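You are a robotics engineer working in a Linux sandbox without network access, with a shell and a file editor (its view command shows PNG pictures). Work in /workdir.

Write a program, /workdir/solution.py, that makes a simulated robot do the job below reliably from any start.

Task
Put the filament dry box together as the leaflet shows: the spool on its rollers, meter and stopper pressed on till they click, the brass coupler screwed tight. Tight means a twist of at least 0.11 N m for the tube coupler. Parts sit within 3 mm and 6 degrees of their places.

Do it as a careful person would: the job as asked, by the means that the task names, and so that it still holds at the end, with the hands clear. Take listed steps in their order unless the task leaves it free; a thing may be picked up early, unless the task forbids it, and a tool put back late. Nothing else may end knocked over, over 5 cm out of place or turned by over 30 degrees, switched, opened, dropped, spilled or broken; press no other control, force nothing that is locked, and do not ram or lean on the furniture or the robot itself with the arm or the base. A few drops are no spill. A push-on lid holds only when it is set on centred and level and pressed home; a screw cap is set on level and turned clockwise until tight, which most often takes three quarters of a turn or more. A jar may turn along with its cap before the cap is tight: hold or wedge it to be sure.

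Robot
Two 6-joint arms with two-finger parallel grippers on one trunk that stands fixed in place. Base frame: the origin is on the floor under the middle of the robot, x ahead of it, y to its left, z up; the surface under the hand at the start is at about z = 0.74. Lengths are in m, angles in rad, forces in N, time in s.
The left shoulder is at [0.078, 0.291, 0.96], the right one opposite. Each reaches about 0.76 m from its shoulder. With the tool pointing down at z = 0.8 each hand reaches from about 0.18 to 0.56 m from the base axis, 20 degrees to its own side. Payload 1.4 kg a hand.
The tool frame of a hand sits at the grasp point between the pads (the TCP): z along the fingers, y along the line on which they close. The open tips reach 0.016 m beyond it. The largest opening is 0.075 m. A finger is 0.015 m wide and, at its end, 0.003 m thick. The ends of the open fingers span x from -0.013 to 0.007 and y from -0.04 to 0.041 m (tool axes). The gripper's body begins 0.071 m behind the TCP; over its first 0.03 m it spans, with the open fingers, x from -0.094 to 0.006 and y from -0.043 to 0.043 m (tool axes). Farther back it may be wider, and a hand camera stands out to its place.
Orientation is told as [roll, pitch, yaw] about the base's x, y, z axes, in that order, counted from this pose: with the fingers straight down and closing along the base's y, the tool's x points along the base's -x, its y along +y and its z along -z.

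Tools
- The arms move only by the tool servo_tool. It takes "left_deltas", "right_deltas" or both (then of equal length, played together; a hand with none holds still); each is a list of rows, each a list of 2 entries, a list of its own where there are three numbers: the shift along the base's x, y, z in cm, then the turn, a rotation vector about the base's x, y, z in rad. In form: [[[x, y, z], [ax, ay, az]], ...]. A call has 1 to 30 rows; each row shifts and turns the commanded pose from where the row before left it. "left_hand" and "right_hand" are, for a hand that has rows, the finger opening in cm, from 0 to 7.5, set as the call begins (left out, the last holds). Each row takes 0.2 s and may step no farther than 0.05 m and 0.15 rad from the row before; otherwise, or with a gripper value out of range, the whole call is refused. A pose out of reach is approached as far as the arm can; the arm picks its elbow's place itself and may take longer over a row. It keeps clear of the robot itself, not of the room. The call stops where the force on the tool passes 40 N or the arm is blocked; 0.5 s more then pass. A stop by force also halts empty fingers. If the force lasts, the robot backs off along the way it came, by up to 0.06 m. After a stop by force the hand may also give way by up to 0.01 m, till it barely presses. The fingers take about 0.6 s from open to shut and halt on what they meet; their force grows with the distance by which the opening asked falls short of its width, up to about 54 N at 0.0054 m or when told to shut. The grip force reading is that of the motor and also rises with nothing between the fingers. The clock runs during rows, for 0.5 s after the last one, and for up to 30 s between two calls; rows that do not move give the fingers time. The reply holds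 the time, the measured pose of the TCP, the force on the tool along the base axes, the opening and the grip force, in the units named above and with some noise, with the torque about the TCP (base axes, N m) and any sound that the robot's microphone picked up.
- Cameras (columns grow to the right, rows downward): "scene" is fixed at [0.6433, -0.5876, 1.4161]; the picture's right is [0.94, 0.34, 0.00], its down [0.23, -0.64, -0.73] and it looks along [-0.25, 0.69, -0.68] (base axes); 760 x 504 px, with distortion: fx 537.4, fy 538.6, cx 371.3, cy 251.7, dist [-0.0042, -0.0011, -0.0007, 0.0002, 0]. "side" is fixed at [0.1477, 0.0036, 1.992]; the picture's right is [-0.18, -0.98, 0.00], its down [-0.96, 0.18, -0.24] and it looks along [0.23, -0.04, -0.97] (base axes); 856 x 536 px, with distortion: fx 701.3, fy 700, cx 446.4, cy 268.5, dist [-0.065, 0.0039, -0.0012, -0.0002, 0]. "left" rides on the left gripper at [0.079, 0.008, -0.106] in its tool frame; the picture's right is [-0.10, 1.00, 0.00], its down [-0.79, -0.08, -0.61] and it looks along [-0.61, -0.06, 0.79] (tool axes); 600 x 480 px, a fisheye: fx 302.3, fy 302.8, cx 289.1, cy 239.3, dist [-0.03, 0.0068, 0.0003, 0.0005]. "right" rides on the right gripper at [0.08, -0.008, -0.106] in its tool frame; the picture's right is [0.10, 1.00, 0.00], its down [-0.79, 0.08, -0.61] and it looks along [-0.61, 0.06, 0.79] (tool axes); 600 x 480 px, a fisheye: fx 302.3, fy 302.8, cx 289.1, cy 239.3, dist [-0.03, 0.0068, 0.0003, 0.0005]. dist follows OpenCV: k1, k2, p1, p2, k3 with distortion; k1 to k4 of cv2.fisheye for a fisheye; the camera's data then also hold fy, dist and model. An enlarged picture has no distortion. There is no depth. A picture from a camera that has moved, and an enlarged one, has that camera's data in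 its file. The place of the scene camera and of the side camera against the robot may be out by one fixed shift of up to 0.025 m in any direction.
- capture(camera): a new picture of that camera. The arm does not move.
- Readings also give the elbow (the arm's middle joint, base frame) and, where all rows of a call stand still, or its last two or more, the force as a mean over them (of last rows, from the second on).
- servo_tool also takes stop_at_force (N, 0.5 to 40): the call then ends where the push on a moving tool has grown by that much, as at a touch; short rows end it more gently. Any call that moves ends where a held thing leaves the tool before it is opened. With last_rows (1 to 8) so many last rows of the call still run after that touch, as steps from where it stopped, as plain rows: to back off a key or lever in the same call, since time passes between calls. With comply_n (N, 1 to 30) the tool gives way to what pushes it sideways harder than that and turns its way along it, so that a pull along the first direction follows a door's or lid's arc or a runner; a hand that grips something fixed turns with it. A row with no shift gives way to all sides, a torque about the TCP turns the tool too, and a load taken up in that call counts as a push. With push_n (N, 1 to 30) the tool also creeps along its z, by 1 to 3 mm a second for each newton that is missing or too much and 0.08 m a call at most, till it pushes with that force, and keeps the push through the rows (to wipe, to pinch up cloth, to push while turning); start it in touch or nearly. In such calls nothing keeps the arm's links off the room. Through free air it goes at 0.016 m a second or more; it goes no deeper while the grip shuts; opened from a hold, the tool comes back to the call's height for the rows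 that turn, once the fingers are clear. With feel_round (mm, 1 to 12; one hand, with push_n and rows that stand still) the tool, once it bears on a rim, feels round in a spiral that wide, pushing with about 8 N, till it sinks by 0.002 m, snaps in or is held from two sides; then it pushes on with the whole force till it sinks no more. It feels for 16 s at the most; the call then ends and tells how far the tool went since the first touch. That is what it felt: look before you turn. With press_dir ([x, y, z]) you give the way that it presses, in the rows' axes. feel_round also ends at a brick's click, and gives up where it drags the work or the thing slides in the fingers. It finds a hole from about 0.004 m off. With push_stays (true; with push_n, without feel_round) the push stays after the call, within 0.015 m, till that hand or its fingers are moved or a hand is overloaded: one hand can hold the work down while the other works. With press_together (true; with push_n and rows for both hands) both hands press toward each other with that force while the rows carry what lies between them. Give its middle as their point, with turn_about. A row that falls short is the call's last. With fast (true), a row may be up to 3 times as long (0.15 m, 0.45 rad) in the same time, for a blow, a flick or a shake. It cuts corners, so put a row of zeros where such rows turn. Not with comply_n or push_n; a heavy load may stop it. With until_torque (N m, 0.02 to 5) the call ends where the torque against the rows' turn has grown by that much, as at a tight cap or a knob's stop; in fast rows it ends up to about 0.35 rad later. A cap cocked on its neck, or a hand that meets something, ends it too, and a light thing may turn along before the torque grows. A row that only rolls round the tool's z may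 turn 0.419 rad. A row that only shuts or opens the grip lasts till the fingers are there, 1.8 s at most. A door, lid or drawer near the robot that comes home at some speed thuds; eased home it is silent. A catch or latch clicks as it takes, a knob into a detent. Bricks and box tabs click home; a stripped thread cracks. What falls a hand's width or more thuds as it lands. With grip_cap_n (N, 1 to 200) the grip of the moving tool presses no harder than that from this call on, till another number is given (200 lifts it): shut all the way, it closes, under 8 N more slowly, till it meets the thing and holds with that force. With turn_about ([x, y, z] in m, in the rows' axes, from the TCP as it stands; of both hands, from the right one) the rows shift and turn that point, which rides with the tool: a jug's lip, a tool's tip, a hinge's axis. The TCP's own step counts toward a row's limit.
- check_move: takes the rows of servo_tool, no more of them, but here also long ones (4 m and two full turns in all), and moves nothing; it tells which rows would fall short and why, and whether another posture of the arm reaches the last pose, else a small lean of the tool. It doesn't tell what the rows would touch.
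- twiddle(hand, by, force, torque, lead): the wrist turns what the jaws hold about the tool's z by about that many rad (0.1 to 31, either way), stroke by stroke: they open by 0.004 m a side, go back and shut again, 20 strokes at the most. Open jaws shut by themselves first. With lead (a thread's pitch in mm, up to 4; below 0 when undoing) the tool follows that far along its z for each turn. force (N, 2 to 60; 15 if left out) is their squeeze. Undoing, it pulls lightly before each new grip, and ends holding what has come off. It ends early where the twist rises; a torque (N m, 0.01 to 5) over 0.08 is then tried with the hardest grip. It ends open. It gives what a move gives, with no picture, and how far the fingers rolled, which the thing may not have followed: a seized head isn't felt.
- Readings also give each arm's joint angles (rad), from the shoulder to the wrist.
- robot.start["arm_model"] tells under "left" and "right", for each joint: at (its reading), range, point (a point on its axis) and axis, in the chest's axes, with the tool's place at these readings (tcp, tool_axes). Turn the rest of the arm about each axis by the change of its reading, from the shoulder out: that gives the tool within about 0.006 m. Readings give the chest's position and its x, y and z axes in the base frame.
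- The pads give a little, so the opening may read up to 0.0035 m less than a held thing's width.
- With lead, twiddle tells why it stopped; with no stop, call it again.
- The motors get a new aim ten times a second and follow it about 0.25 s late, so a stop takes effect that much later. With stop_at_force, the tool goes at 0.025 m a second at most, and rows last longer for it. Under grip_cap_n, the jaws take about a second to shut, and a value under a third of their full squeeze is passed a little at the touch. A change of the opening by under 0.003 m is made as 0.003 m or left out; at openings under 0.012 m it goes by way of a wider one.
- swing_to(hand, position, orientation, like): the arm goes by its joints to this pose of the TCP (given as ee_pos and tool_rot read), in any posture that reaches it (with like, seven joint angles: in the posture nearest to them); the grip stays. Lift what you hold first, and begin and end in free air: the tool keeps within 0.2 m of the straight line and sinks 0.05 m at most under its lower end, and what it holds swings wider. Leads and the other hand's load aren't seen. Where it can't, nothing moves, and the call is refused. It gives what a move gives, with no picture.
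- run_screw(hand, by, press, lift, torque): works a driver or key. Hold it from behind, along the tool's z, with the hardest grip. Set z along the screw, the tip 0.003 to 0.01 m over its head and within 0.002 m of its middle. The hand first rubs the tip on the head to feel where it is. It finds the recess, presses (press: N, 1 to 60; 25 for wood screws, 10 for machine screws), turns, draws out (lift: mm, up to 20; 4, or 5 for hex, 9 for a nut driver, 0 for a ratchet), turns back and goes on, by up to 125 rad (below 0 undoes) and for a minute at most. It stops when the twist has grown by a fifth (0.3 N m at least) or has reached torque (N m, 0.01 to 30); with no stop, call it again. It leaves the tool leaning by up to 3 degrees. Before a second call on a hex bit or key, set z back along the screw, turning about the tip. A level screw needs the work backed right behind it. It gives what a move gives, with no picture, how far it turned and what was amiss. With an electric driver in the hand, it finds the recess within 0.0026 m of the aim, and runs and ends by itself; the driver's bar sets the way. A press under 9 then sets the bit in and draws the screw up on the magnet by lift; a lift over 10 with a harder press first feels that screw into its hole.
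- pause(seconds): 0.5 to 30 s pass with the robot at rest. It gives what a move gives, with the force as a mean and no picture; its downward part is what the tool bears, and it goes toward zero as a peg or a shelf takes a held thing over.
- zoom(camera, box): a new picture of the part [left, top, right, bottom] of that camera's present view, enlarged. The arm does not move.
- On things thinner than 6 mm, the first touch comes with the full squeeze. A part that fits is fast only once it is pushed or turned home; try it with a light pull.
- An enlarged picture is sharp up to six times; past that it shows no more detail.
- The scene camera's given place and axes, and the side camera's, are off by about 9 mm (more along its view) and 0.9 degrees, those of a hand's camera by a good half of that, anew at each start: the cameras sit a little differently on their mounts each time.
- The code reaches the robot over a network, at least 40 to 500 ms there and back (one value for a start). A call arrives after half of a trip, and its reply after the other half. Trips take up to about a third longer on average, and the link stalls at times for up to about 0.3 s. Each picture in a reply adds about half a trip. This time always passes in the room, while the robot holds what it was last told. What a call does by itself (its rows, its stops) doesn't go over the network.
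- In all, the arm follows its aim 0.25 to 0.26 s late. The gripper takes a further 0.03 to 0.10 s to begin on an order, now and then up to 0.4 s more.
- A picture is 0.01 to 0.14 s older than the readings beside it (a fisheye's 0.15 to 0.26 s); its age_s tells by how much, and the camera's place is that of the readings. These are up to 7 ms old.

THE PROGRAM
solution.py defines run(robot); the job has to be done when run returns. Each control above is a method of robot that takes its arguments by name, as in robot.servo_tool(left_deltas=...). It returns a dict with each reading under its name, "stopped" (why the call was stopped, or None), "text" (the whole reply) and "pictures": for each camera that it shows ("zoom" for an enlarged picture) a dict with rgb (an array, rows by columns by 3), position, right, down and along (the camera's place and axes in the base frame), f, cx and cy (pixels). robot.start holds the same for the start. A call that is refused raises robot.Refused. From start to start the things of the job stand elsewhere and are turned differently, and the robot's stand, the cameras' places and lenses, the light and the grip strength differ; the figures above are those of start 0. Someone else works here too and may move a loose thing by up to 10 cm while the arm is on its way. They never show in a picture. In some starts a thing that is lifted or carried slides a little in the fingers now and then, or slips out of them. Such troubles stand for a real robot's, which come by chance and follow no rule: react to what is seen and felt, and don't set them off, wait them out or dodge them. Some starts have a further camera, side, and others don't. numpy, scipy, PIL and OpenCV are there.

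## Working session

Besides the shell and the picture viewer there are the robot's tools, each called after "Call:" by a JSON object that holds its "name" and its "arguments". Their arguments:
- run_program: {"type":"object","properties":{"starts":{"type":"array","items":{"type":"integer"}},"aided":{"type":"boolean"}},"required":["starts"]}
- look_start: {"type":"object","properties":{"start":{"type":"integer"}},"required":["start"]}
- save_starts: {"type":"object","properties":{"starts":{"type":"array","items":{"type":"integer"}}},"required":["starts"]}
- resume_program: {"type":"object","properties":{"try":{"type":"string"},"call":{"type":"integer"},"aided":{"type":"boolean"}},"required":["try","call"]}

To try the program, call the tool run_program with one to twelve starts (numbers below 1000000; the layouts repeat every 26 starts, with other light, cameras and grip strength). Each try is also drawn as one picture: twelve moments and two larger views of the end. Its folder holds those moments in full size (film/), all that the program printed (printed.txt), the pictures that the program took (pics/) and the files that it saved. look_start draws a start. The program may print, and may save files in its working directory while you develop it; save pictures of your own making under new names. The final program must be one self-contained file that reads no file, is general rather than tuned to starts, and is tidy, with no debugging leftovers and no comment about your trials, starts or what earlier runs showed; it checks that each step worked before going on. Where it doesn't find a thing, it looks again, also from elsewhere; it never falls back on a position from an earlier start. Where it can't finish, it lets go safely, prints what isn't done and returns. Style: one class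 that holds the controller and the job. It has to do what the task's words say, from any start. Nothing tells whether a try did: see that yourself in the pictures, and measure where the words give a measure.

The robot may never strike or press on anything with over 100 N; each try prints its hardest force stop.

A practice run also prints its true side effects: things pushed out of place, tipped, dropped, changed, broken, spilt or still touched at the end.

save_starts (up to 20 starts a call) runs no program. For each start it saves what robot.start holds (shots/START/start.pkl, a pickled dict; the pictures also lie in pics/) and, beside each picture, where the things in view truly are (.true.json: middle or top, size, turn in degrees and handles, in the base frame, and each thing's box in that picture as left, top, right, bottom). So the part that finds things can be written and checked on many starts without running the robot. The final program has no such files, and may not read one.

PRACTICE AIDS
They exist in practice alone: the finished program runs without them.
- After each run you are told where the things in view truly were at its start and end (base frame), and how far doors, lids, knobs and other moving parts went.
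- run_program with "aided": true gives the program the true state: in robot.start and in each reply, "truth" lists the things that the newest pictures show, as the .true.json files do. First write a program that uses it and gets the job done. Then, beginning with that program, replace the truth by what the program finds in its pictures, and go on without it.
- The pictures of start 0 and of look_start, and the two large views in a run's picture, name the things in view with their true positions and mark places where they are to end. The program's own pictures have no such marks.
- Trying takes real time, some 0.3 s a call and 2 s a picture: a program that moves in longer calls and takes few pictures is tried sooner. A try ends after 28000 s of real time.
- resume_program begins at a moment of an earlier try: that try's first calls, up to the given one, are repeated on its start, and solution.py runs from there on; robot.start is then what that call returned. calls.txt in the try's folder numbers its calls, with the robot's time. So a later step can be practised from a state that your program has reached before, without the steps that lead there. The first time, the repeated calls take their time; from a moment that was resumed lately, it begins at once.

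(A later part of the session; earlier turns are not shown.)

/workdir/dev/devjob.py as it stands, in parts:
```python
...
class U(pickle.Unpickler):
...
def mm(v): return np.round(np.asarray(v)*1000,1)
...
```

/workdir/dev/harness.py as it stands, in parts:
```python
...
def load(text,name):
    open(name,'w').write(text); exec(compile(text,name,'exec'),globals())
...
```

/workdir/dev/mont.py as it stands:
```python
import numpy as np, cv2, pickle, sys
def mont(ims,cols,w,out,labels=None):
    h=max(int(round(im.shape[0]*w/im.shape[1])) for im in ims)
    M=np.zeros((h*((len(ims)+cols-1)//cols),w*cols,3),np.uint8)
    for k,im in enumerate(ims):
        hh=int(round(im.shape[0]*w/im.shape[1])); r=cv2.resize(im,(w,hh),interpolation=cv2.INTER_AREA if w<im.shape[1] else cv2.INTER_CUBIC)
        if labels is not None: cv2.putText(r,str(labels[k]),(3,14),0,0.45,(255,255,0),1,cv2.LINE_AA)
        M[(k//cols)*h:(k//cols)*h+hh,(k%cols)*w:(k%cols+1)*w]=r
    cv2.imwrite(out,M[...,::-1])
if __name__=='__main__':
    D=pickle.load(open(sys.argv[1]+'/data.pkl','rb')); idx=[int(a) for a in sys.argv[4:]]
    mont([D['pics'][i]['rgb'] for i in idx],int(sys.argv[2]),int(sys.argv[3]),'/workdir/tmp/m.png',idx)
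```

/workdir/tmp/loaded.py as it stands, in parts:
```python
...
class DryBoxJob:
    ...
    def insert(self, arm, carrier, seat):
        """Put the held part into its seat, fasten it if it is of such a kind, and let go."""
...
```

```bash
cd /workdir && sed -n '/TAKE coupler/,$p' runs/020_start22/log.txt | grep -E "turn|refit hood|hold" | cut -c1-150 | head -70
```

```text
[386 599s]   hold open 20.7 sup 0.40 seen 0.50 moved [ 0.4 -0.   0.5 -1.2  0.2  3.8]
[388 605s]   hold open 20.7 sup 0.34 seen 0.50 moved [-0.1 -0.   0.2 -1.  -0.7  3.6]
[389 605s]   refit hood sup 0.62 seen 0.10 moved [ 1.9  0.3  1.8 -0.6 -7.7  7. ]
[391 607s]   hold open 20.7 sup 0.28 seen 0.50 moved [  -0.2    0.     1.3    5.8 -134.5   -3.6]
[392 607s]   refit hood sup 0.58 seen 0.09 moved [ 0.6  0.2  1.2  0.8 -2.4  0.6]
[402 622s]    turn -170.0 short [ 2. -3. -5.] off [1.  0.4 3.3] F [6.1 1.3 2.3] T [-10. -30.  50.]
[403 624s]    turn -349.0 short [1. 1. 0.] off [1.1 0.5 3.4] F [6.5 1.3 2.2] T [-10. 110.  70.]
[404 626s]    turn -521.0 short [ 3.  1. -2.] off [1.2 0.3 3.3] F [5.1 0.7 0.9] T [-30.  10.  80.]
[405 628s]    turn -693.0 short [ 2.  3. -5.] off [1.2 0.2 3.2] F [4.5 1.2 0.7] T [ 0. 30. 50.]
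[406 630s]    turn -872.0 short [ 3.  3. -1.] off [1.2 0.1 3.2] F [ 3.5  0.5 -0.3] T [10. 40. 70.]
[407 632s]    turn -1043.0 short [ 2.  3. -4.] off [0.8 0.3 2. ] F [-4.  -2.4 -0.5] T [-20. -20.  40.]
[408 634s]    turn -1221.0 short [ 6.  6. -1.] off [0.7 0.3 2. ] F [-6.2 -3.4 -1.4] T [ 70. -40.  70.]
[409 636s]    turn -1391.0 short [ 3.  5. -5.] off [0.5 0.2 1.9] F [-5.9 -2.9 -1.3] T [-70.  10.  70.]
[410 637s]    turn -1562.0 short [ 2. -3. -9.] off [0.3 0.1 2. ] F [-5.3 -3.  -1.2] T [-100.   20.   60.]
[411 639s]    turn -1741.0 short [ 3. -5. -4.] off [0.  0.1 2. ] F [-5.8 -3.7 -1.3] T [70. 30. 20.]
[412 640s]    turn -1785.0 short [ 1. -2. -4.] off [-0.  0.  2.] F [-6.1 -3.3 -2.1] T [-10.  40.  60.]
[413 640s]   refit hood sup 0.48 seen 0.08 moved [  1.2  -0.6  -2.1  -2.3 -10.6  -0.3]
[414 640s]   hold open 20.4 sup 0.33 seen 0.49 moved [  0.4  -0.   -0.1   5.2 -15.5  -5.3]
[422 654s]    turn -170.0 short [-0. -0. -4.] off [-0.  -0.9  3.4] F [6.  1.3 2.1] T [ 20.   0. 110.]
[423 656s]    turn -342.0 short [-1. -2. -7.] off [-0.1 -0.7  3.4] F [5.9 1.6 2.3] T [-40.  20.  60.]
[424 658s]    turn -512.0 short [ -2.  -0. -12.] off [-0.2 -0.5  3.5] F [5.9 1.3 2.4] T [10. 20. 50.]
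[425 660s]    turn -691.0 short [ 1. -1. -7.] off [-0.5 -0.5  3.6] F [4.8 1.4 1.1] T [10. 40. 90.]
[426 662s]    turn -862.0 short [  1.   1. -10.] off [-0.5 -0.9  3.9] F [ 2.3  0.5 -2. ] T [-20.   0.  50.]
[427 664s]    turn -1042.0 short [ 6. -2. -5.] off [-0.6 -0.6  2.5] F [-6.2 -3.3 -0.1] T [100. -30.  50.]
[428 666s]    turn -1218.0 short [ 2. -1. -4.] off [-0.8 -0.4  2.5] F [-5.2 -3.1 -0.1] T [100.  10.  60.]
[429 668s]    turn -1389.0 short [  3. -11.  -8.] off [-0.9 -0.2  2.1] F [-6.3 -3.2 -0. ] T [50. 40. 80.]
[430 669s]    turn -1562.0 short [ 2. -8. -9.] off [-1. -0.  2.] F [-5.7 -3.4 -0.2] T [50.  0. 70.]
[431 671s]    turn -1740.0 short [-3. -9. -6.] off [-1.1 -0.1  2. ] F [-6.6 -3.5  0.1] T [ 70. -20. 100.]
[432 672s]    turn -1782.0 short [-5. -8. -7.] off [-1.1 -0.1  1.9] F [-6.9 -3.5  0. ] T [-10.  10. 110.]
[433 672s]   refit hood sup 0.47 seen 0.08 moved [ 0.5 -0.4 -0.  -0.7 -2.  -4.7]
[434 672s]   hold open 20.8 sup 0.32 seen 0.49 moved [ -0.6  -0.    0.6  -1.2 -18.6   1.5]
[442 687s]    turn -171.0 short [-4.  8. -3.] off [ 0.2 -0.8  3.1] F [6.  1.5 2.5] T [ 0. 30. 70.]
[443 689s]    turn -344.0 short [-7.  8. -5.] off [ 0.3 -1.   3.1] F [5.9 1.5 1.8] T [-10.  40.  20.]
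[444 691s]    turn -520.0 short [-2.  7. -4.] off [ 0.1 -0.8  3.1] F [5.7 1.4 2.1] T [10. 30. 60.]
[445 692s]    turn -694.0 short [ 0.  5. -4.] off [ 0.  -0.7  3. ] F [5.6 2.  1.7] T [-10.  30.  80.]
[446 694s]    turn -867.0 short [ 1.  5. -6.] off [-0.2 -1.5  2.2] F [-2.4 -1.6  0. ] T [40. 30. 80.]
[447 696s]    turn -1042.0 short [-0.  5. -6.] off [-0.4 -1.4  1.9] F [-5.5 -2.9  0.1] T [-20.   0.  70.]
[448 698s]    turn -1217.0 short [-1.  5. -5.] off [-0.6 -1.4  1.9] F [-5.5 -2.4 -0.1] T [ 0. 30. 80.]
[449 700s]    turn -1393.0 short [-0.  2. -3.] off [-0.6 -1.2  1.7] F [-4.6 -2.5  0.1] T [10. 20. 80.]
[450 702s]    turn -1569.0 short [-0.  4. -2.] off [-1.  -1.   1.5] F [-5.8 -3.8  0.1] T [ 90. -40.  80.]
[451 704s]    turn -1742.0 short [-4. -2. -3.] off [-1.2 -1.1  1.4] F [-6.1 -3.9 -0. ] T [ 40.  40. 100.]
[452 704s]   refit hood sup 0.49 seen 0.08 moved [-0.6 -0.9 -0.2 -0.4 -0.2 -2.7]
[453 704s]   hold open 20.6 sup 0.34 seen 0.50 moved [ -0.3  -0.1   0.4  -8.5 -12.6   4.1]
[459 715s]    turn -170.0 short [-3. 10. -4.] off [ 1.7 -0.1  3.1] F [6.  1.6 2.2] T [40. 30. 80.]
[460 717s]    turn -347.0 short [ 2.  7. -2.] off [ 1.8 -0.1  3.1] F [6.4 1.4 2.3] T [30. 80. 80.]
[461 719s]    turn -518.0 short [ 3.  8. -6.] off [ 1.9 -0.4  3.1] F [6.  1.3 2.4] T [10. 90. 80.]
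[462 721s]    turn -694.0 short [ 2.  7. -4.] off [ 1.7 -0.8  3.6] F [ 0.7 -0.6 -2.7] T [-10.  10.  80.]
[463 723s]    turn -868.0 short [ 6.  3. -5.] off [ 1.6 -0.8  2. ] F [-5.6 -3.   0.1] T [ 90. -50.  70.]
[464 725s]    turn -1041.0 short [ 4.  4. -6.] off [ 1.5 -1.   2. ] F [-5.7 -3.2 -0. ] T [ 20. -10.  70.]
[465 726s]    turn -1220.0 short [ 6. -2. -2.] off [ 1.4 -1.2  1.9] F [-6.4 -3.7 -0. ] T [100. -40.  70.]
[466 728s]    turn -1393.0 short [ 5. -1. -3.] off [ 1.1 -1.6  1.8] F [-5.7 -3.6  0.2] T [ 70.  30. 110.]
[467 730s]    turn -1567.0 short [ 6.  0. -4.] off [ 0.9 -1.7  1.7] F [-6.2 -3.9  0.3] T [120.  20.  40.]
[468 732s]    turn -1654.0 short [ 6. -0. -4.] off [ 0.6 -1.9  1.7] F [-6.2 -4.1  0. ] T [70. 30. 60.]
[469 732s]   refit hood sup 0.48 seen 0.07 moved [-0.   0.7  0.   0.7  0.1 -0.6]
[470 732s]   hold open 20.4 sup 0.36 seen 0.51 moved [  1.8  -0.   -0.  -20.9   0.3  16.9]
[477 745s]    turn -166.0 short [ 0.  3. -8.] off [ 0.2 -0.6  2.7] F [5.2 0.9 1.2] T [20. 50. 70.]
[478 746s]    turn -345.0 short [-2.  8. -4.] off [ 0.2 -0.4  2.7] F [4.8 0.6 0.9] T [60. 90. 60.]
[479 748s]    turn -518.0 short [ 1.  4. -6.] off [ 0.2 -0.6  2.6] F [5.6 0.8 0.8] T [ 0.  0. 90.]
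[480 750s]    turn -690.0 short [ 2.  2. -8.] off [-0.1 -0.4  1.4] F [-3.  -1.7  0.5] T [10. 50. 40.]
[481 752s]    turn -867.0 short [ 2.  0. -6.] off [-0.2 -0.4  1.3] F [-5.5 -3.4  0.1] T [ 60. -40.  50.]
[482 754s]    turn -1042.0 short [-1. -2. -6.] off [-0.4 -0.4  1.3] F [-5.9 -2.7 -0.1] T [-10.  10. 110.]
[483 756s]    turn -1216.0 short [-1. -1. -6.] off [-0.6 -0.7  1.2] F [-3.8 -2.2  0.7] T [10.  0. 60.]
[484 758s]    turn -1389.0 short [-4. -2. -8.] off [-0.9 -0.7  1. ] F [-6.1 -3.1  0. ] T [40. 30. 60.]
[485 760s]    turn -1561.0 short [ -3.  -5. -10.] off [-1.2 -0.6  0.9] F [-6.7 -3.4  0.1] T [ 70. -10.  90.]
[486 761s]    turn -1607.0 short [-6. -6. -8.] off [-1.2 -0.7  0.8] F [-5.5 -3.   0.1] T [20.  0. 60.]
[487 761s]   refit hood sup 0.50 seen 0.07 moved [-0.1  0.1  0.1 -1.2 -1.1  3.7]
[488 761s]   hold open 20.5 sup 0.36 seen 0.51 moved [  0.2  -0.1   0.1 -23.1 -12.5  17.7]
[494 773s]    turn -170.0 short [-2. -1. -5.] off [-0.1 -1.2  3.7] F [5.5 1.3 2. ] T [  0.  20. 120.]
[495 774s]    turn -342.0 short [-1. -2. -7.] off [-0.3 -1.2  3.7] F [5.3 1.4 1.6] T [20.  0. 70.]
[496 776s]    turn -514.0 short [ -3.   0. -10.] off [-0.2 -1.2  3.8] F [5.4 1.5 2.3] T [10. 50. 60.]
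```

```bash
cd /workdir && ls runs/020_start22/o_0[3-5]* | sed 's/.*o_//' | tr '\n' ' '; python3 - <<'E'
import sys,glob,os; sys.path.insert(0,'dev')
from mont import *
fs=sorted(glob.glob('runs/020_start22/o_*.jpg'))
pick=[f for f in fs if os.path.basename(f)[2:-4] in('0300_hold','0301_hood','0319_meter','0333_hold','0363_hold','0377_meter','0386_hold','0388_hold','0391_hold','0392_hood','0414_hold','0413_hood','0488_hold','0525_coupler','0525_hood')]
mont([cv2.imread(f)[...,::-1] for f in pick],4,400,'tmp/m.png',[os.path.basename(f)[2:-4] for f in pick])
E
```

```text
0301_hold.jpg 0302_hood.jpg 0319_hood.jpg 0319_meter.jpg 0321_meter.jpg 0324_meter.jpg 0328_hold.jpg 0330_hold.jpg 0331_hood.jpg 0333_hold.jpg 0334_hood.jpg 0349_hood.jpg 0349_meter.jpg 0351_meter.jpg 0354_meter.jpg 0358_hold.jpg 0360_hold.jpg 0361_hood.jpg 0363_hold.jpg 0364_hood.jpg 0377_hood.jpg 0377_meter.jpg 0379_coupler.jpg 0382_coupler.jpg 0386_hold.jpg 0388_hold.jpg 0389_hood.jpg 0391_hold.jpg 0392_hood.jpg 0413_hood.jpg 0414_hold.jpg 0433_hood.jpg 0434_hold.jpg 0452_hood.jpg 0453_hold.jpg 0469_hood.jpg 0470_hold.jpg 0487_hood.jpg 0488_hold.jpg 0503_hood.jpg 0504_hold.jpg 0520_hood.jpg 0521_hold.jpg 0525_coupler.jpg 0525_hood.jpg 
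```

View /workdir/tmp/m.png

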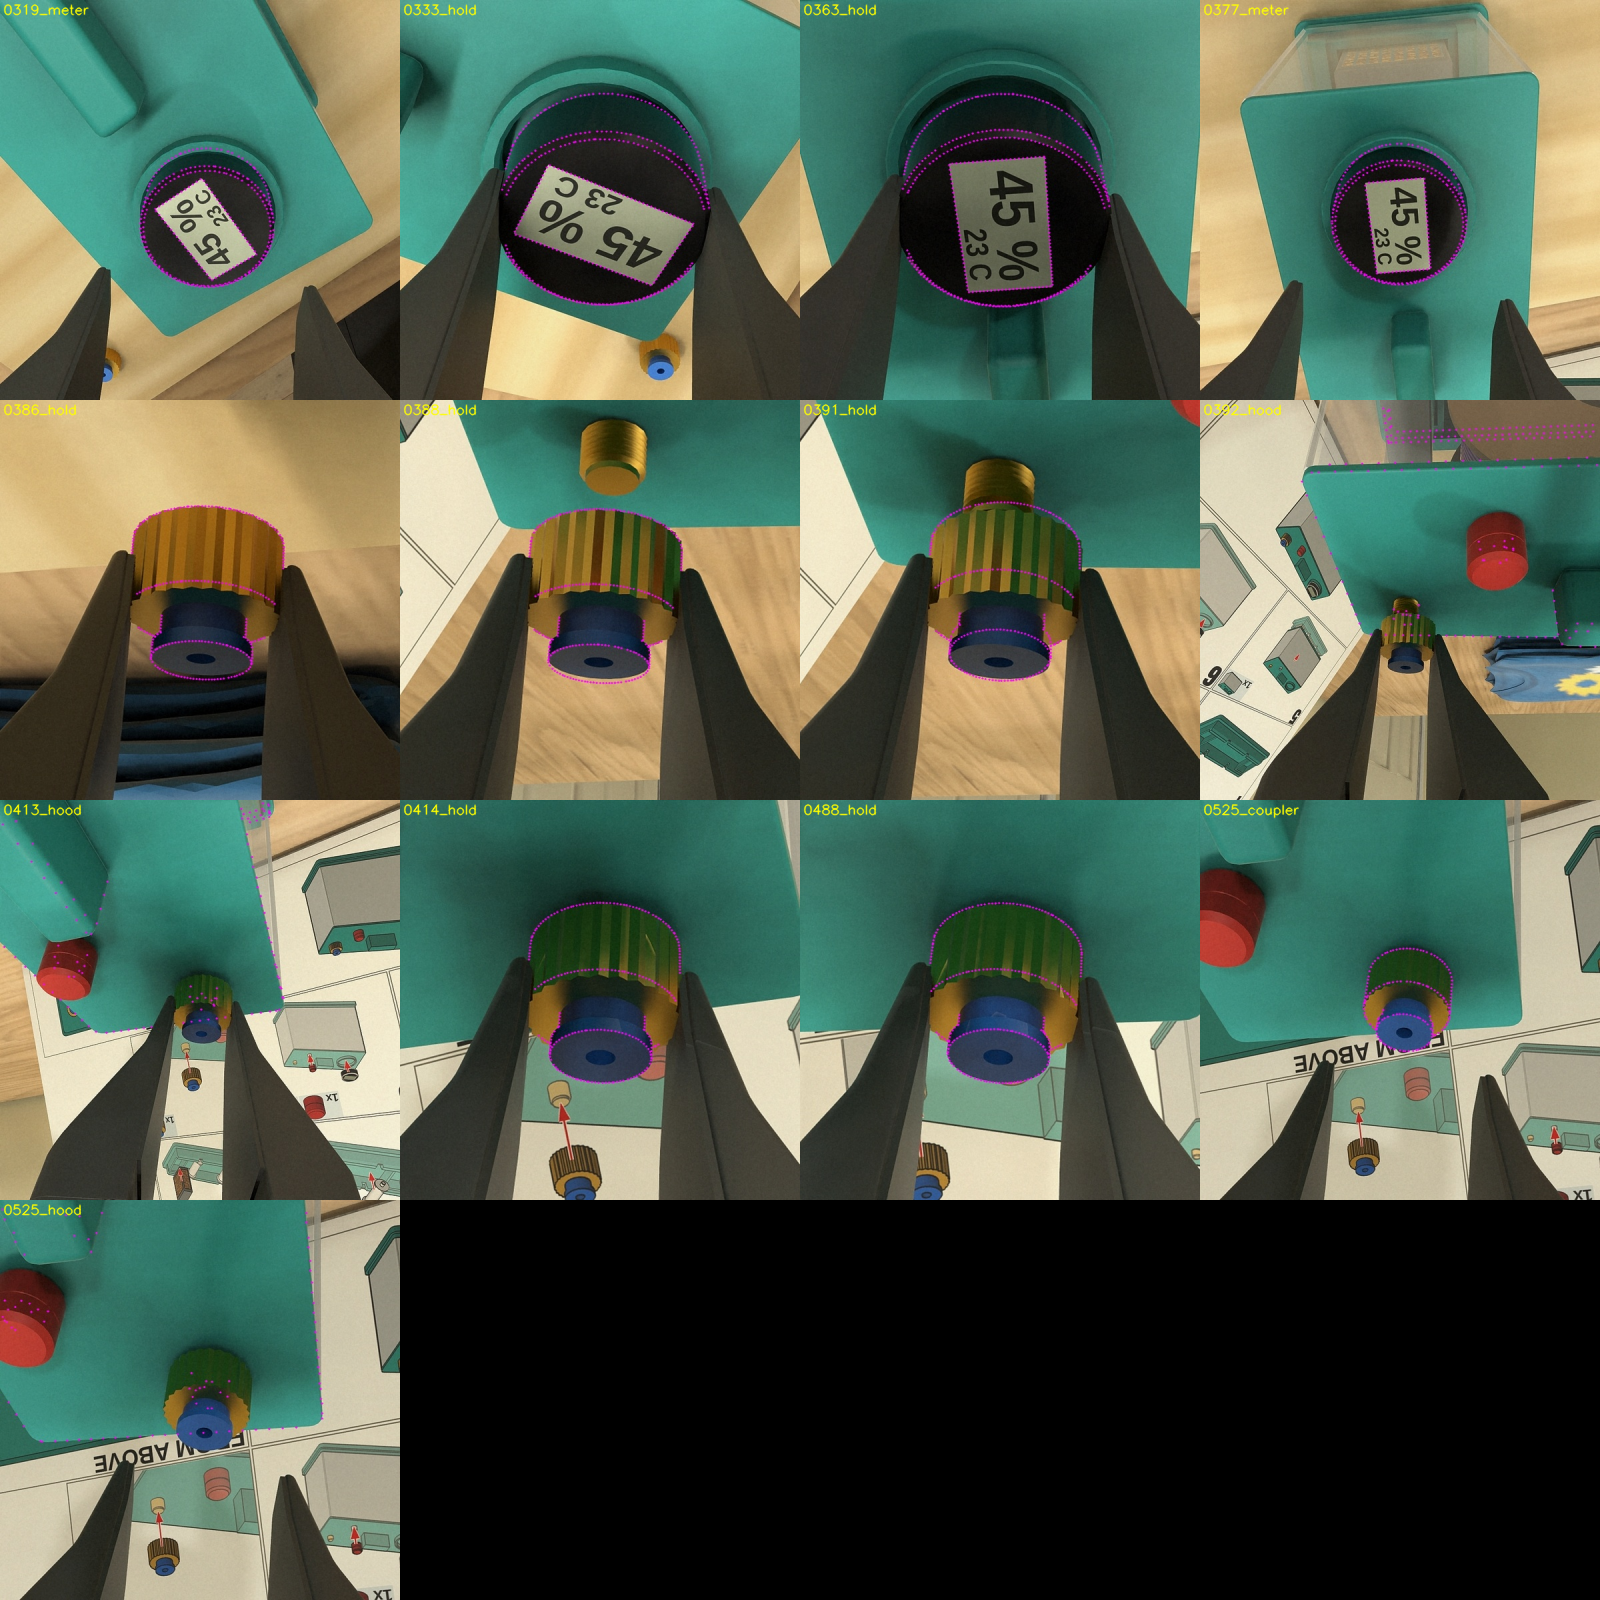

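```bash
cd /workdir && python3 - <<'E'
import pickle
d=pickle.load(open('runs/020_start22/tape.pkl','rb'))
for i,(n,k,r) in enumerate(d['log']):
    if isinstance(r,str): continue
    T={t['name']:t for t in r.get('truth') or []}
    c=T.get('tube coupler'); m=T.get('humidity meter')
    if c and i+41>385: print(i+41,c['centre'],c['yaw'],c['tilt'],c.get('foot_top_z'),T.get('clear hood',{}).get('yaw'))
    elif m and 300<i+41<380: print('meter',i+41,m['centre'],m['yaw'],m['tilt'],m.get('foot_top_z'))
print(c)
E
sed -n '/TAKE meter/,/TAKE coupler/p' runs/020_start22/log.txt | grep -E "hold|refit meter|settle" | cut -c1-130; tail -22 runs/020_start22/log.txt | cut -c1-150; cat runs/020_start22/printed.txt | tail -5
```

```text
meter 301 [0.393, -0.116, 0.915] -10.0 1 [0.907, 0.924]
meter 302 [0.393, -0.116, 0.915] -10.0 1 [0.907, 0.924]
meter 303 [0.393, -0.116, 0.914] -10.0 1 [0.906, 0.923]
meter 304 [0.391, -0.116, 0.912] -10.0 1 [0.904, 0.921]
meter 305 [0.391, -0.116, 0.913] -10.0 1 [0.904, 0.921]
meter 306 [0.391, -0.115, 0.908] -9.0 0 [0.9, 0.916]
meter 307 [0.392, -0.116, 0.906] -9.0 1 [0.898, 0.915]
meter 308 [0.392, -0.116, 0.906] -10.0 1 [0.898, 0.915]
meter 309 [0.392, -0.116, 0.906] -10.0 1 [0.898, 0.915]
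meter 310 [0.392, -0.116, 0.906] -10.0 1 [0.897, 0.914]
meter 311 [0.392, -0.115, 0.906] -10.0 1 [0.897, 0.914]
meter 312 [0.392, -0.115, 0.906] -10.0 1 [0.897, 0.914]
meter 313 [0.392, -0.115, 0.906] -10.0 1 [0.897, 0.914]
meter 314 [0.392, -0.115, 0.906] -10.0 1 [0.897, 0.914]
meter 315 [0.392, -0.116, 0.906] -10.0 1 [0.898, 0.915]
meter 316 [0.392, -0.116, 0.906] -10.0 1 [0.898, 0.915]
meter 317 [0.392, -0.115, 0.906] -9.0 0 [0.898, 0.914]
meter 318 [0.392, -0.115, 0.906] -9.0 0 [0.898, 0.914]
meter 319 [0.392, -0.115, 0.906] -9.0 0 [0.898, 0.914]
meter 320 [0.392, -0.115, 0.906] -9.0 0 [0.898, 0.914]
meter 321 [0.392, -0.115, 0.906] -9.0 0 [0.898, 0.914]
meter 322 [0.392, -0.115, 0.906] -9.0 0 [0.898, 0.914]
meter 323 [0.392, -0.115, 0.906] -9.0 0 [0.898, 0.914]
meter 324 [0.392, -0.115, 0.906] -9.0 0 [0.898, 0.914]
meter 325 [0.392, -0.115, 0.906] -9.0 0 [0.898, 0.914]
meter 326 [0.391, -0.116, 0.906] -9.0 0 [0.898, 0.914]
meter 327 [0.392, -0.115, 0.935] -9.0 0 [0.927, 0.943]
meter 328 [0.392, -0.115, 0.935] -9.0 0 [0.927, 0.943]
meter 329 [0.39, -0.114, 0.929] -10.0 1 [0.92, 0.937]
meter 330 [0.39, -0.114, 0.929] -10.0 1 [0.92, 0.937]
meter 331 [0.39, -0.114, 0.929] -10.0 1 [0.92, 0.937]
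meter 332 [0.39, -0.116, 0.914] -10.0 1 [0.906, 0.923]
meter 333 [0.39, -0.116, 0.914] -10.0 1 [0.906, 0.923]
meter 334 [0.39, -0.116, 0.914] -10.0 1 [0.906, 0.922]
meter 335 [0.391, -0.115, 0.913] -9.0 1 [0.905, 0.921]
meter 336 [0.391, -0.116, 0.909] -9.0 1 [0.901, 0.917]
meter 337 [0.391, -0.115, 0.906] -9.0 0 [0.898, 0.915]
meter 338 [0.391, -0.115, 0.906] -9.0 0 [0.898, 0.915]
meter 339 [0.391, -0.115, 0.906] -9.0 0 [0.898, 0.915]
meter 340 [0.391, -0.115, 0.906] -9.0 0 [0.898, 0.915]
meter 341 [0.391, -0.115, 0.906] -9.0 0 [0.898, 0.914]
meter 342 [0.391, -0.115, 0.906] -9.0 0 [0.898, 0.914]
meter 343 [0.391, -0.115, 0.906] -9.0 0 [0.898, 0.914]
meter 344 [0.391, -0.115, 0.906] -9.0 1 [0.898, 0.914]
meter 345 [0.391, -0.115, 0.906] -9.0 1 [0.898, 0.915]
meter 346 [0.391, -0.115, 0.906] -9.0 1 [0.898, 0.915]
meter 347 [0.391, -0.115, 0.906] -9.0 0 [0.898, 0.914]
meter 348 [0.391, -0.115, 0.906] -9.0 0 [0.898, 0.914]
meter 349 [0.391, -0.115, 0.906] -9.0 0 [0.898, 0.914]
meter 350 [0.391, -0.115, 0.906] -9.0 0 [0.898, 0.914]
meter 351 [0.391, -0.115, 0.906] -9.0 0 [0.898, 0.914]
meter 352 [0.391, -0.115, 0.906] -9.0 0 [0.898, 0.914]
meter 353 [0.391, -0.115, 0.906] -9.0 0 [0.898, 0.914]
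meter 354 [0.391, -0.115, 0.906] -9.0 0 [0.898, 0.914]
meter 355 [0.391, -0.115, 0.906] -9.0 0 [0.898, 0.914]
meter 356 [0.392, -0.114, 0.906] -9.0 0 [0.898, 0.914]
meter 357 [0.392, -0.114, 0.934] -9.0 0 [0.926, 0.942]
meter 358 [0.392, -0.114, 0.934] -9.0 0 [0.926, 0.942]
meter 359 [0.39, -0.116, 0.928] -9.0 1 [0.919, 0.936]
meter 360 [0.39, -0.116, 0.928] -9.0 1 [0.919, 0.936]
meter 361 [0.39, -0.116, 0.928] -9.0 1 [0.919, 0.936]
meter 362 [0.392, -0.114, 0.918] -10.0 1 [0.909, 0.927]
meter 363 [0.392, -0.114, 0.918] -10.0 1 [0.909, 0.927]
meter 364 [0.392, -0.114, 0.918] -10.0 1 [0.909, 0.926]
meter 365 [0.391, -0.114, 0.913] -10.0 2 [0.904, 0.922]
meter 366 [0.391, -0.114, 0.91] -10.0 2 [0.901, 0.918]
meter 367 [0.391, -0.114, 0.907] -10.0 1 [0.898, 0.915]
meter 368 [0.391, -0.114, 0.906] -10.0 1 [0.898, 0.915]
meter 369 [0.391, -0.114, 0.906] -10.0 1 [0.898, 0.915]
meter 370 [0.391, -0.114, 0.906] -10.0 1 [0.898, 0.915]
meter 371 [0.391, -0.114, 0.906] -10.0 1 [0.897, 0.915]
meter 372 [0.391, -0.115, 0.905] -10.0 0 [0.897, 0.913]
meter 373 [0.391, -0.115, 0.905] -10.0 0 [0.897, 0.913]
meter 374 [0.391, -0.115, 0.905] -10.0 0 [0.897, 0.914]
meter 375 [0.392, -0.115, 0.905] -10.0 0 [0.897, 0.913]
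meter 376 [0.392, -0.115, 0.905] -10.0 0 [0.897, 0.913]
meter 377 [0.392, -0.115, 0.905] -10.0 0 [0.897, 0.913]
meter 378 [0.392, -0.115, 0.905] -10.0 0 [0.897, 0.913]
meter 379 [0.392, -0.115, 0.905] -10.0 0 [0.897, 0.913]
386 [0.306, 0.073, 0.783] 162.0 0 [0.774, 0.793] -10.0
387 [0.531, -0.122, 0.925] 165.0 3 [0.916, 0.935] -10.0
388 [0.531, -0.122, 0.925] 165.0 3 [0.916, 0.935] -10.0
389 [0.531, -0.122, 0.925] 165.0 3 [0.916, 0.935] -10.0
390 [0.529, -0.118, 0.914] 166.0 3 [0.904, 0.924] -10.0
391 [0.53, -0.118, 0.914] 166.0 3 [0.904, 0.924] -10.0
392 [0.53, -0.118, 0.914] 166.0 3 [0.904, 0.924] -10.0
393 [0.531, -0.121, 0.918] 166.0 6 [0.908, 0.928] -10.0
394 [0.53, -0.123, 0.918] 165.0 8 [0.907, 0.928] -10.0
395 [0.529, -0.12, 0.917] 166.0 9 [0.906, 0.928] -10.0
396 [0.531, -0.12, 0.918] 166.0 9 [0.907, 0.929] -10.0
397 [0.53, -0.121, 0.918] 166.0 9 [0.907, 0.928] -10.0
398 [0.53, -0.121, 0.917] 165.0 10 [0.907, 0.928] -10.0
399 [0.53, -0.121, 0.918] 165.0 10 [0.907, 0.929] -10.0
400 [0.531, -0.121, 0.909] 174.0 0 [0.9, 0.918] -9.0
401 [0.531, -0.121, 0.909] 174.0 0 [0.9, 0.918] -9.0
402 [0.531, -0.121, 0.909] 164.0 0 [0.9, 0.918] -9.0
403 [0.531, -0.121, 0.909] 154.0 0 [0.9, 0.918] -9.0
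404 [0.531, -0.121, 0.909] 145.0 0 [0.9, 0.918] -9.0
405 [0.531, -0.121, 0.909] 135.0 0 [0.9, 0.918] -9.0
406 [0.531, -0.121, 0.909] 125.0 0 [0.9, 0.918] -9.0
407 [0.531, -0.121, 0.909] 115.0 0 [0.9, 0.918] -9.0
408 [0.531, -0.121, 0.909] 105.0 0 [0.9, 0.918] -9.0
409 [0.531, -0.121, 0.909] 95.0 0 [0.9, 0.918] -9.0
410 [0.531, -0.121, 0.909] 85.0 0 [0.9, 0.918] -9.0
411 [0.531, -0.121, 0.909] 75.0 0 [0.9, 0.918] -9.0
412 [0.531, -0.121, 0.909] 73.0 0 [0.9, 0.918] -9.0
413 [0.531, -0.121, 0.909] 73.0 0 [0.9, 0.918] -9.0
414 [0.531, -0.121, 0.909] 73.0 0 [0.9, 0.918] -9.0
415 [0.531, -0.121, 0.909] 73.0 0 [0.9, 0.918] -9.0
416 [0.531, -0.121, 0.909] 73.0 0 [0.9, 0.918] -9.0
417 [0.531, -0.121, 0.909] 73.0 0 [0.9, 0.918] -9.0
418 [0.531, -0.121, 0.909] 73.0 0 [0.9, 0.918] -9.0
419 [0.531, -0.121, 0.909] 73.0 0 [0.9, 0.918] -9.0
420 [0.531, -0.121, 0.909] 73.0 0 [0.9, 0.918] -9.0
421 [0.53, -0.121, 0.909] 73.0 0 [0.9, 0.918] -9.0
422 [0.53, -0.121, 0.909] 63.0 0 [0.9, 0.918] -9.0
423 [0.53, -0.121, 0.909] 53.0 0 [0.9, 0.918] -9.0
424 [0.53, -0.121, 0.909] 44.0 0 [0.9, 0.918] -9.0
425 [0.53, -0.121, 0.909] 34.0 0 [0.9, 0.918] -9.0
426 [0.531, -0.122, 0.909] 24.0 0 [0.9, 0.918] -10.0
427 [0.531, -0.122, 0.909] 14.0 0 [0.9, 0.918] -10.0
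428 [0.531, -0.122, 0.909] 4.0 0 [0.9, 0.918] -10.0
429 [0.531, -0.122, 0.909] -6.0 0 [0.9, 0.918] -10.0
430 [0.531, -0.122, 0.909] -16.0 0 [0.9, 0.918] -10.0
431 [0.531, -0.122, 0.909] -26.0 0 [0.9, 0.918] -10.0
432 [0.531, -0.122, 0.909] -28.0 0 [0.899, 0.918] -10.0
433 [0.531, -0.122, 0.909] -28.0 0 [0.899, 0.918] -10.0
434 [0.531, -0.122, 0.909] -28.0 0 [0.899, 0.918] -10.0
435 [0.531, -0.122, 0.909] -28.0 0 [0.9, 0.918] -10.0
436 [0.531, -0.122, 0.909] -28.0 0 [0.9, 0.918] -10.0
437 [0.531, -0.122, 0.909] -28.0 0 [0.9, 0.918] -10.0
438 [0.531, -0.122, 0.909] -28.0 0 [0.9, 0.918] -10.0
439 [0.531, -0.122, 0.909] -28.0 0 [0.9, 0.918] -10.0
440 [0.531, -0.122, 0.909] -28.0 0 [0.9, 0.918] -10.0
441 [0.53, -0.121, 0.909] -28.0 0 [0.9, 0.918] -10.0
442 [0.53, -0.121, 0.908] -38.0 0 [0.899, 0.917] -10.0
443 [0.53, -0.121, 0.908] -48.0 0 [0.899, 0.917] -10.0
444 [0.53, -0.121, 0.908] -58.0 0 [0.899, 0.917] -10.0
445 [0.53, -0.121, 0.908] -68.0 0 [0.899, 0.917] -10.0
446 [0.53, -0.122, 0.908] -78.0 0 [0.899, 0.917] -10.0
447 [0.53, -0.122, 0.908] -88.0 0 [0.899, 0.917] -10.0
448 [0.53, -0.122, 0.908] -98.0 0 [0.899, 0.917] -10.0
449 [0.53, -0.122, 0.908] -109.0 0 [0.899, 0.917] -10.0
450 [0.53, -0.122, 0.908] -119.0 0 [0.899, 0.917] -10.0
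451 [0.53, -0.123, 0.908] -129.0 0 [0.899, 0.917] -10.0
452 [0.53, -0.123, 0.908] -129.0 0 [0.899, 0.917] -10.0
453 [0.53, -0.123, 0.908] -129.0 0 [0.899, 0.917] -10.0
454 [0.53, -0.123, 0.908] -129.0 0 [0.899, 0.917] -10.0
455 [0.53, -0.123, 0.908] -129.0 0 [0.899, 0.917] -10.0
456 [0.53, -0.123, 0.908] -129.0 0 [0.899, 0.917] -10.0
457 [0.53, -0.123, 0.908] -129.0 0 [0.899, 0.917] -10.0
458 [0.53, -0.123, 0.908] -129.0 0 [0.899, 0.917] -10.0
459 [0.53, -0.123, 0.908] -139.0 0 [0.899, 0.917] -10.0
460 [0.53, -0.123, 0.908] -149.0 0 [0.899, 0.917] -10.0
461 [0.53, -0.122, 0.908] -158.0 0 [0.899, 0.917] -10.0
462 [0.53, -0.123, 0.908] -168.0 0 [0.899, 0.917] -10.0
463 [0.53, -0.123, 0.908] -178.0 0 [0.899, 0.917] -10.0
464 [0.53, -0.123, 0.908] 172.0 0 [0.899, 0.917] -10.0
465 [0.53, -0.123, 0.908] 162.0 0 [0.899, 0.917] -10.0
466 [0.53, -0.123, 0.908] 152.0 0 [0.899, 0.917] -10.0
467 [0.53, -0.122, 0.908] 142.0 0 [0.899, 0.917] -10.0
468 [0.53, -0.123, 0.908] 137.0 0 [0.899, 0.917] -10.0
469 [0.53, -0.122, 0.908] 137.0 0 [0.899, 0.917] -10.0
470 [0.53, -0.122, 0.908] 137.0 0 [0.899, 0.917] -10.0
471 [0.53, -0.122, 0.908] 137.0 0 [0.899, 0.917] -10.0
472 [0.53, -0.122, 0.908] 137.0 0 [0.899, 0.917] -10.0
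473 [0.53, -0.122, 0.908] 137.0 0 [0.899, 0.917] -10.0
474 [0.53, -0.122, 0.908] 137.0 0 [0.899, 0.917] -10.0
475 [0.53, -0.122, 0.908] 137.0 0 [0.899, 0.917] -10.0
476 [0.53, -0.121, 0.908] 138.0 0 [0.899, 0.917] -10.0
477 [0.53, -0.121, 0.908] 130.0 0 [0.899, 0.917] -10.0
478 [0.53, -0.121, 0.908] 120.0 0 [0.899, 0.917] -10.0
479 [0.53, -0.121, 0.908] 111.0 0 [0.899, 0.917] -10.0
480 [0.53, -0.122, 0.908] 101.0 0 [0.899, 0.917] -10.0
481 [0.53, -0.122, 0.908] 91.0 0 [0.899, 0.917] -10.0
482 [0.53, -0.122, 0.908] 81.0 0 [0.899, 0.917] -10.0
483 [0.53, -0.122, 0.908] 71.0 0 [0.899, 0.917] -10.0
484 [0.53, -0.122, 0.908] 61.0 0 [0.899, 0.917] -10.0
485 [0.53, -0.122, 0.908] 52.0 0 [0.899, 0.917] -10.0
486 [0.53, -0.122, 0.908] 49.0 0 [0.899, 0.917] -10.0
487 [0.53, -0.122, 0.908] 49.0 0 [0.899, 0.917] -10.0
488 [0.53, -0.122, 0.908] 49.0 0 [0.899, 0.917] -10.0
489 [0.529, -0.122, 0.909] 49.0 0 [0.9, 0.918] -10.0
490 [0.53, -0.122, 0.908] 49.0 0 [0.899, 0.917] -10.0
491 [0.53, -0.122, 0.908] 49.0 0 [0.899, 0.917] -10.0
492 [0.53, -0.122, 0.908] 49.0 0 [0.899, 0.917] -10.0
493 [0.53, -0.122, 0.908] 49.0 0 [0.899, 0.917] -10.0
494 [0.53, -0.122, 0.908] 40.0 0 [0.899, 0.917] -10.0
495 [0.53, -0.122, 0.908] 30.0 0 [0.899, 0.917] -10.0
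496 [0.53, -0.122, 0.908] 21.0 0 [0.899, 0.917] -10.0
497 [0.53, -0.122, 0.908] 10.0 0 [0.899, 0.917] -10.0
498 [0.53, -0.122, 0.908] 0.0 0 [0.899, 0.917] -10.0
499 [0.53, -0.122, 0.908] -9.0 0 [0.899, 0.917] -10.0
500 [0.53, -0.122, 0.908] -19.0 0 [0.899, 0.917] -10.0
501 [0.53, -0.122, 0.908] -29.0 0 [0.898, 0.917] -10.0
502 [0.53, -0.122, 0.908] -39.0 0 [0.898, 0.917] -10.0
503 [0.53, -0.122, 0.908] -39.0 0 [0.898, 0.917] -10.0
504 [0.53, -0.122, 0.908] -39.0 0 [0.898, 0.917] -10.0
505 [0.53, -0.122, 0.908] -39.0 0 [0.898, 0.917] -10.0
506 [0.53, -0.122, 0.907] -39.0 0 [0.898, 0.916] -10.0
507 [0.53, -0.122, 0.907] -39.0 0 [0.898, 0.916] -10.0
508 [0.53, -0.122, 0.907] -39.0 0 [0.898, 0.916] -10.0
509 [0.53, -0.122, 0.907] -39.0 0 [0.898, 0.916] -10.0
510 [0.53, -0.122, 0.907] -48.0 0 [0.898, 0.916] -10.0
511 [0.53, -0.122, 0.907] -58.0 0 [0.898, 0.916] -10.0
512 [0.53, -0.122, 0.907] -68.0 0 [0.898, 0.916] -10.0
513 [0.53, -0.122, 0.907] -78.0 0 [0.898, 0.916] -10.0
514 [0.53, -0.122, 0.907] -88.0 0 [0.898, 0.916] -10.0
515 [0.53, -0.122, 0.907] -98.0 0 [0.898, 0.916] -10.0
516 [0.53, -0.122, 0.907] -108.0 0 [0.898, 0.916] -10.0
517 [0.53, -0.122, 0.907] -118.0 0 [0.898, 0.916] -10.0
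518 [0.53, -0.122, 0.907] -128.0 0 [0.898, 0.916] -10.0
519 [0.53, -0.123, 0.907] -131.0 0 [0.898, 0.916] -10.0
520 [0.53, -0.123, 0.907] -131.0 0 [0.898, 0.916] -10.0
521 [0.53, -0.122, 0.907] -131.0 0 [0.898, 0.916] -10.0
522 [0.528, -0.122, 0.911] -131.0 1 [0.902, 0.921] -10.0
523 [0.53, -0.122, 0.907] -130.0 0 [0.898, 0.916] -10.0
524 [0.53, -0.122, 0.907] -130.0 0 [0.898, 0.916] -10.0
525 [0.53, -0.122, 0.907] -130.0 0 [0.898, 0.916] -10.0
526 [0.53, -0.122, 0.907] -130.0 0 [0.898, 0.916] -10.0
{'name': 'tube coupler', 'centre': [0.53, -0.122, 0.907], 'size': [0.022, 0.022, 0.018], 'yaw': -130.0, 'tilt': 0, 'foot_top_z': [0.898, 0.916]}
[290 462s]   refit meter sup 0.61 seen 0.88 moved [  2.1   0.7  -2.2  27.3 -16.5  12.8]
[291 464s]   settle [1.3 0.3 1.2] -> [1.3 0.3 1.2 2.8 0.3 2. ] 0 steps
[293 466s]   refit meter sup 0.58 seen 0.87 moved [ 0.5 -0.3 -0.6  5.6 -3.1  1.4]
[293 466s]   settle [ 0.4 -0.3 -0.8] -> [ 0.4 -0.3 -0.8  5.2 -1.3 -3.2] 0 steps
[296 470s]   hold open 39.9 sup 0.68 seen 0.76 moved [-0.3  0.1  0.2  2.1 -4.3  2.1]
[298 477s]   hold open 39.9 sup 0.57 seen 0.76 moved [ 0.2  0.  -0.3 -2.8  1.8  0.2]
[301 479s]   hold open 39.9 sup 0.57 seen 0.76 moved [ 0.   0.   0.  -0.9  2.5  0.4]
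[305 484s]   settle [-0.6  0.3 -0.8] -> [  0.3   0.2   0.7 -22.9   1.1   4.1] 3 steps
[319 504s]   refit meter sup 0.57 seen 0.75 moved [-2.5  0.3  0.4  8.3 22.5  5. ]
[321 507s]   refit meter sup 0.62 seen 0.75 moved [ 0.7 -1.3  0.2 -0.7  0.1 -2.7]
[322 509s]   settle [0.5 0.3 2.2] -> [ 0.5  0.3  2.2 -0.6 -4.6  1.1] 0 steps
[324 511s]   refit meter sup 0.63 seen 0.74 moved [ 1.   0.3 -0.4 -3.2 -4.3  1. ]
[325 512s]   settle [ 1.5  0.  -1.6] -> [-0.2  0.5 -0.  -2.9  3.7  0.6] 1 steps
[328 516s]   hold open 40.0 sup 0.60 seen 0.76 moved [ 0.5  0.1  0.  -0.1 -8.   1.3]
[330 518s]   hold open 40.0 sup 0.59 seen 0.76 moved [-0.1 -0.   0.1 -1.5 -0.8 -0.8]
[333 521s]   hold open 40.0 sup 0.57 seen 0.76 moved [ 0.1  0.  -0.  -1.6  4.5 -0.3]
[335 523s]   settle [ 1.8  1.1 -0.6] -> [-0.4  0.2  0.7 13.2 -1.  -3.8] 1 steps
[349 543s]   refit meter sup 0.63 seen 0.75 moved [-1.9 -0.7 -0.3 -4.6 13.6  1. ]
[351 550s]   refit meter sup 0.58 seen 0.75 moved [ 0.8 -1.  -1.1 16.8  5.6 -3.4]
[352 552s]   settle [-0.7  0.4  0.1] -> [-0.7  0.4  0.1  2.7  0.3 -2.6] 0 steps
[354 554s]   refit meter sup 0.61 seen 0.80 moved [  1.2   0.8   0.1  -9.  -12.2   0.4]
[355 556s]   settle [2.  0.7 2.1] -> [  0.6  -0.3   1.  -13.6 -11.4  -2.5] 1 steps
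[358 560s]   hold open 39.4 sup 0.55 seen 0.80 moved [ -0.9   0.1   0.6   6.1 -20.9  -5. ]
[360 562s]   hold open 39.4 sup 0.54 seen 0.80 moved [ 0.  -0.1 -0.1 10.8 -1.8  0.8]
[363 564s]   hold open 39.4 sup 0.52 seen 0.80 moved [ 0.1  0.  -0.1 -2.8  1.8 -0.3]
[365 566s]   settle [ 0.2 -0.  -3.1] -> [ 0.4 -0.2  1.3  3.6 -6.1  3. ] 1 steps
[377 582s]   refit meter sup 0.51 seen 0.81 moved [-1.2 -0.6 -0.   9.4 -5.7  0.3]
[501 786s]    turn -1393.0 short [ -1. -13.  -3.] off [-1.4 -0.3  2.6] F [-6.8 -3.8 -0. ] T [180. -20.  50.]
[502 788s]    turn -1565.0 short [ -1. -10.  -6.] off [-1.6 -0.5  2.5] F [-5.8 -3.6 -0.2] T [120. -30.  70.]
[503 788s]   refit hood sup 0.45 seen 0.06 moved [-0.1 -0.4  0.  -0.2  0.7 -1.7]
[504 788s]   hold open 20.4 sup 0.34 seen 0.50 moved [  0.7  -0.1   1.2 -29.9 -11.8  24. ]
[508 796s]   settle [-1.8  0.2  0.1] -> [-0.4  0.4 -0.1  0.6 -1.3 -2.4] 1 steps
[510 800s]    turn -168.0 short [-3. -3. -7.] off [-0.2 -1.7  2.7] F [5.3 1.8 2.1] T [ 0. 50. 70.]
[511 801s]    turn -342.0 short [-5.  2. -7.] off [-0.3 -1.6  2.7] F [5.9 1.8 2.7] T [ 30. 100.  90.]
[512 803s]    turn -515.0 short [-4. -2. -9.] off [-0.6 -2.   2.7] F [5.2 1.4 0.3] T [-40.   0.  80.]
[513 805s]    turn -691.0 short [-2. -4. -8.] off [-0.8 -1.9  1.4] F [-5.9 -2.9 -0. ] T [70. 10. 60.]
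[514 807s]    turn -865.0 short [-1. -4. -7.] off [-1.  -1.7  1.4] F [-5.5 -2.5  0.2] T [ 50. -10.  60.]
[515 809s]    turn -1036.0 short [ -2.  -8. -11.] off [-1.3 -1.5  1.3] F [-5.8 -2.8  0.2] T [80. 30. 80.]
[516 811s]    turn -1216.0 short [ -4. -13.  -6.] off [-1.5 -1.2  1.3] F [-5.7 -2.4  0.1] T [140. -60.  80.]
[517 813s]    turn -1390.0 short [ -5. -13.  -6.] off [-1.8 -1.1  1.4] F [-6.2 -3.2 -0.1] T [120.  40.  80.]
[518 814s]    turn -1563.0 short [ -8. -11.  -8.] off [-1.8 -0.8  1.3] F [-6.5 -3.8 -0.2] T [90. 20. 70.]
[519 816s]    turn -1611.0 short [-9. -0. -4.] off [-1.8 -1.   2.2] F [-2.6 -1.9 -1. ] T [70. 30. 60.]
[520 816s]   refit hood sup 0.48 seen 0.08 moved [ 0.4  0.   0.9  1.3 -2.8 -1.9]
[521 816s]   hold open 20.4 sup 0.34 seen 0.50 moved [ -0.1  -0.1   0.8 -24.9  -9.8  20.4]
[521 816s]   enter True [-1.8 -1.4  2. ]
[525 822s]   refit hood sup 0.41 seen 0.06 moved [-0.9 -0.8 -1.3 -0.6  1.9  2.8]
[525 822s]   refit coupler sup 0.47 seen 0.62 moved [  0.8  -0.4  -3.6   6.5 -16.    0.6]
[525 822s] PLACED coupler [([75.3, 16.3, 161.5], -120.0, 0)]
[526 828s] checkpoint end
```

```bash
cd /workdir && python3 - <<'E'
import sys; sys.path.insert(0,'dev')
from devjob import *
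for t in('hood','meter','end'):
    d=U(open(f'runs/020_start22/state_{t}.pkl','rb')).load(); a=d['arms'][1]; print(t,'droop',mm(a.droop),'play',mm(a.play))
d=pickle.load(open('runs/020_start22/tape.pkl','rb'))
for i in range(519,525):
    n,k,r=d['log'][i-40]
    if n=='servo_tool': print(i+1,np.round(np.sum([x[0] for x in k['right_deltas']],0)*10,1),r['right_ee_pos'],r['right_ft_force'],k.get('right_hand'))
E
sed -n 1,62p src/b_fit.py; grep -n "coupler" -A4 src/c_models.py | head -20
```

```text
hood droop [  2.   -4.5   5.2 -10.4   0.2  -1. ] play [12.  28.3 17.  11.9 15.  11.5]
meter droop [ -1.6  -5.5   9.6 -11.4   2.9  -0. ] play [12.2 24.8 15.3 10.5 14.6 12.4]
end droop [-2.5 -4.4  6.9 -6.8  3.6  2.7] play [12.3 25.7 15.1 11.4 16.1 13.7]
522 [-0.  -2.7 -7.4] [0.5266, -0.1215, 0.9235] [-6.9, -3.1, -3.7] None
523 [0. 0. 0.] [0.5263, -0.1208, 0.924] [0.4, -0.5, -0.6] 3.0400000000000005
524 [-14.2  11.   25.8] [0.5155, -0.112, 0.9556] [-5.3, -3.1, -1.7] None

# ---------------------------------------------------------------- colours

# Each paint as ranges of log(red / green), log(blue / green) and log(brightness / the wood's).
PAINTS = {
    "teal": ((-9, -0.30), (-0.35, 0.17), (-9, 9)),
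    "red": ((0.6, 9), (-0.6, 0.4), (-9, 9)),
    "blue": ((-9, -0.04), (0.08, 9), (-9, 9)),
    "purple": ((0.12, 9), (0.05, 9), (-9, 9)),
    "brass": ((-0.1, 0.75), (-9, -0.52), (-9, 9)),
    "white": ((-0.05, 0.17), (-0.24, 0.1), (-1.7, 9)),
    "grey": ((-0.06, 0.2), (-0.3, 0.08), (-3, 0.25)),
    "granule": ((0.18, 0.6), (-0.8, -0.24), (-1.9, 0.1)),
    "black": ((-0.2, 0.42), (-0.6, 0.2), (-9, -0.8)),
    "display": ((-0.12, 0.09), (-0.33, -0.08), (-1.3, 9)),
    "card": ((0.18, 0.45), (-0.55, -0.2), (-1.7, 0.1)),
    "finger": ((-0.2, 0.2), (-0.33, 0.2), (-9, -0.35)),
    "paper": ((-0.05, 0.16), (-0.22, 0.1), (-0.6, 9)),
    "pale": ((0.08, 0.225), (-0.46, -0.22), (-0.5, 9)),
    "any": ((-9, 9), (-9, 9), (-9, 9)),
    "lit white": ((-0.05, 0.15), (-0.13, 0.1), (0.03, 9)),
    "lit grey": ((-0.06, 0.15), (-0.125, 0.08), (-0.7, 0.2)),
    "lit granule": ((0.18, 0.6), (-0.8, -0.24), (-1.3, 0.1)),
    "lit card": ((0.18, 0.45), (-0.55, -0.2), (-1.2, 0.1)),
    "lit display": ((-0.12, 0.08), (-0.3, -0.08), (-0.6, 9)),
}
PAINT_NAMES = list(PAINTS)
PAINT_RANGES = np.array(list(PAINTS.values()), np.float32)
WOOD_CHROMA = np.array([0.17, -0.31])


def wood_tone(rgb):
    """Log colour of the table's wood in a picture: the white balance and brightness reference."""
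    tones = np.log(rgb[::4, ::4].reshape(-1, 3) + 4.0)
    red, blue = tones[:, 0] - tones[:, 1], tones[:, 2] - tones[:, 1]
    wood = tones[(red > 0.03) & (red < 0.36) & (blue < -0.14) & (blue > -0.55)]
    if len(wood) < 300:
        return None
    wood = wood[wood[:, 1] >= np.median(wood[:, 1])]
    green = np.median(wood[:, 1])
    red, blue = np.median(wood[:, [0, 2]] - wood[:, [1]], 0) - WOOD_CHROMA
    return np.array([green + red, green, green + blue], np.float32)


def likeness(tones, paint):
    """How well balanced log colours match a paint (an index into PAINTS), from 0 to 1."""
    features = np.stack([tones[..., 0] - tones[..., 1], tones[..., 2] - tones[..., 1], tones[..., 1]], -1)
    ranges = PAINT_RANGES[paint]
    inside = np.minimum(features - ranges[..., 0], ranges[..., 1] - features) / np.float32([0.06, 0.06, 0.3])
    return np.clip(0.5 + inside, 0, 1).min(-1)


def blurred(view, sigma):
    sigma = 0.7 * 1.5 ** max(0, round(np.log(sigma / 0.7) / np.log(1.5)))
    if sigma not in view.cache:
        view.cache[sigma] = cv2.GaussianBlur(view.rgb.astype(np.float32), (0, 0), sigma)
    return view.cache[sigma]


# ---------------------------------------------------------------- shapes

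def block(x, y, z):
65:    "coupler": shape(("brass", lathe([(10.8, -9), (10.8, 2.2)])), ("blue", lathe([(5.9, 0), (5.9, 7)], sides=24)),
66-                     ("blue", lathe([(6.9, 6.8), (6.9, 9)], sides=24))),
67-}
68-FINGER_SECTIONS = ((16, -4.1, 5.3, -0.3, 2), (14.5, -5.5, 6.5, -0.35, 2.5), (-13, -30, 6.8, 0.66, 7.5),
69-                   (-53.7, -66.1, 6.6, 3.25, 24.8))      # z, back x, front x, inner y, outer y
```

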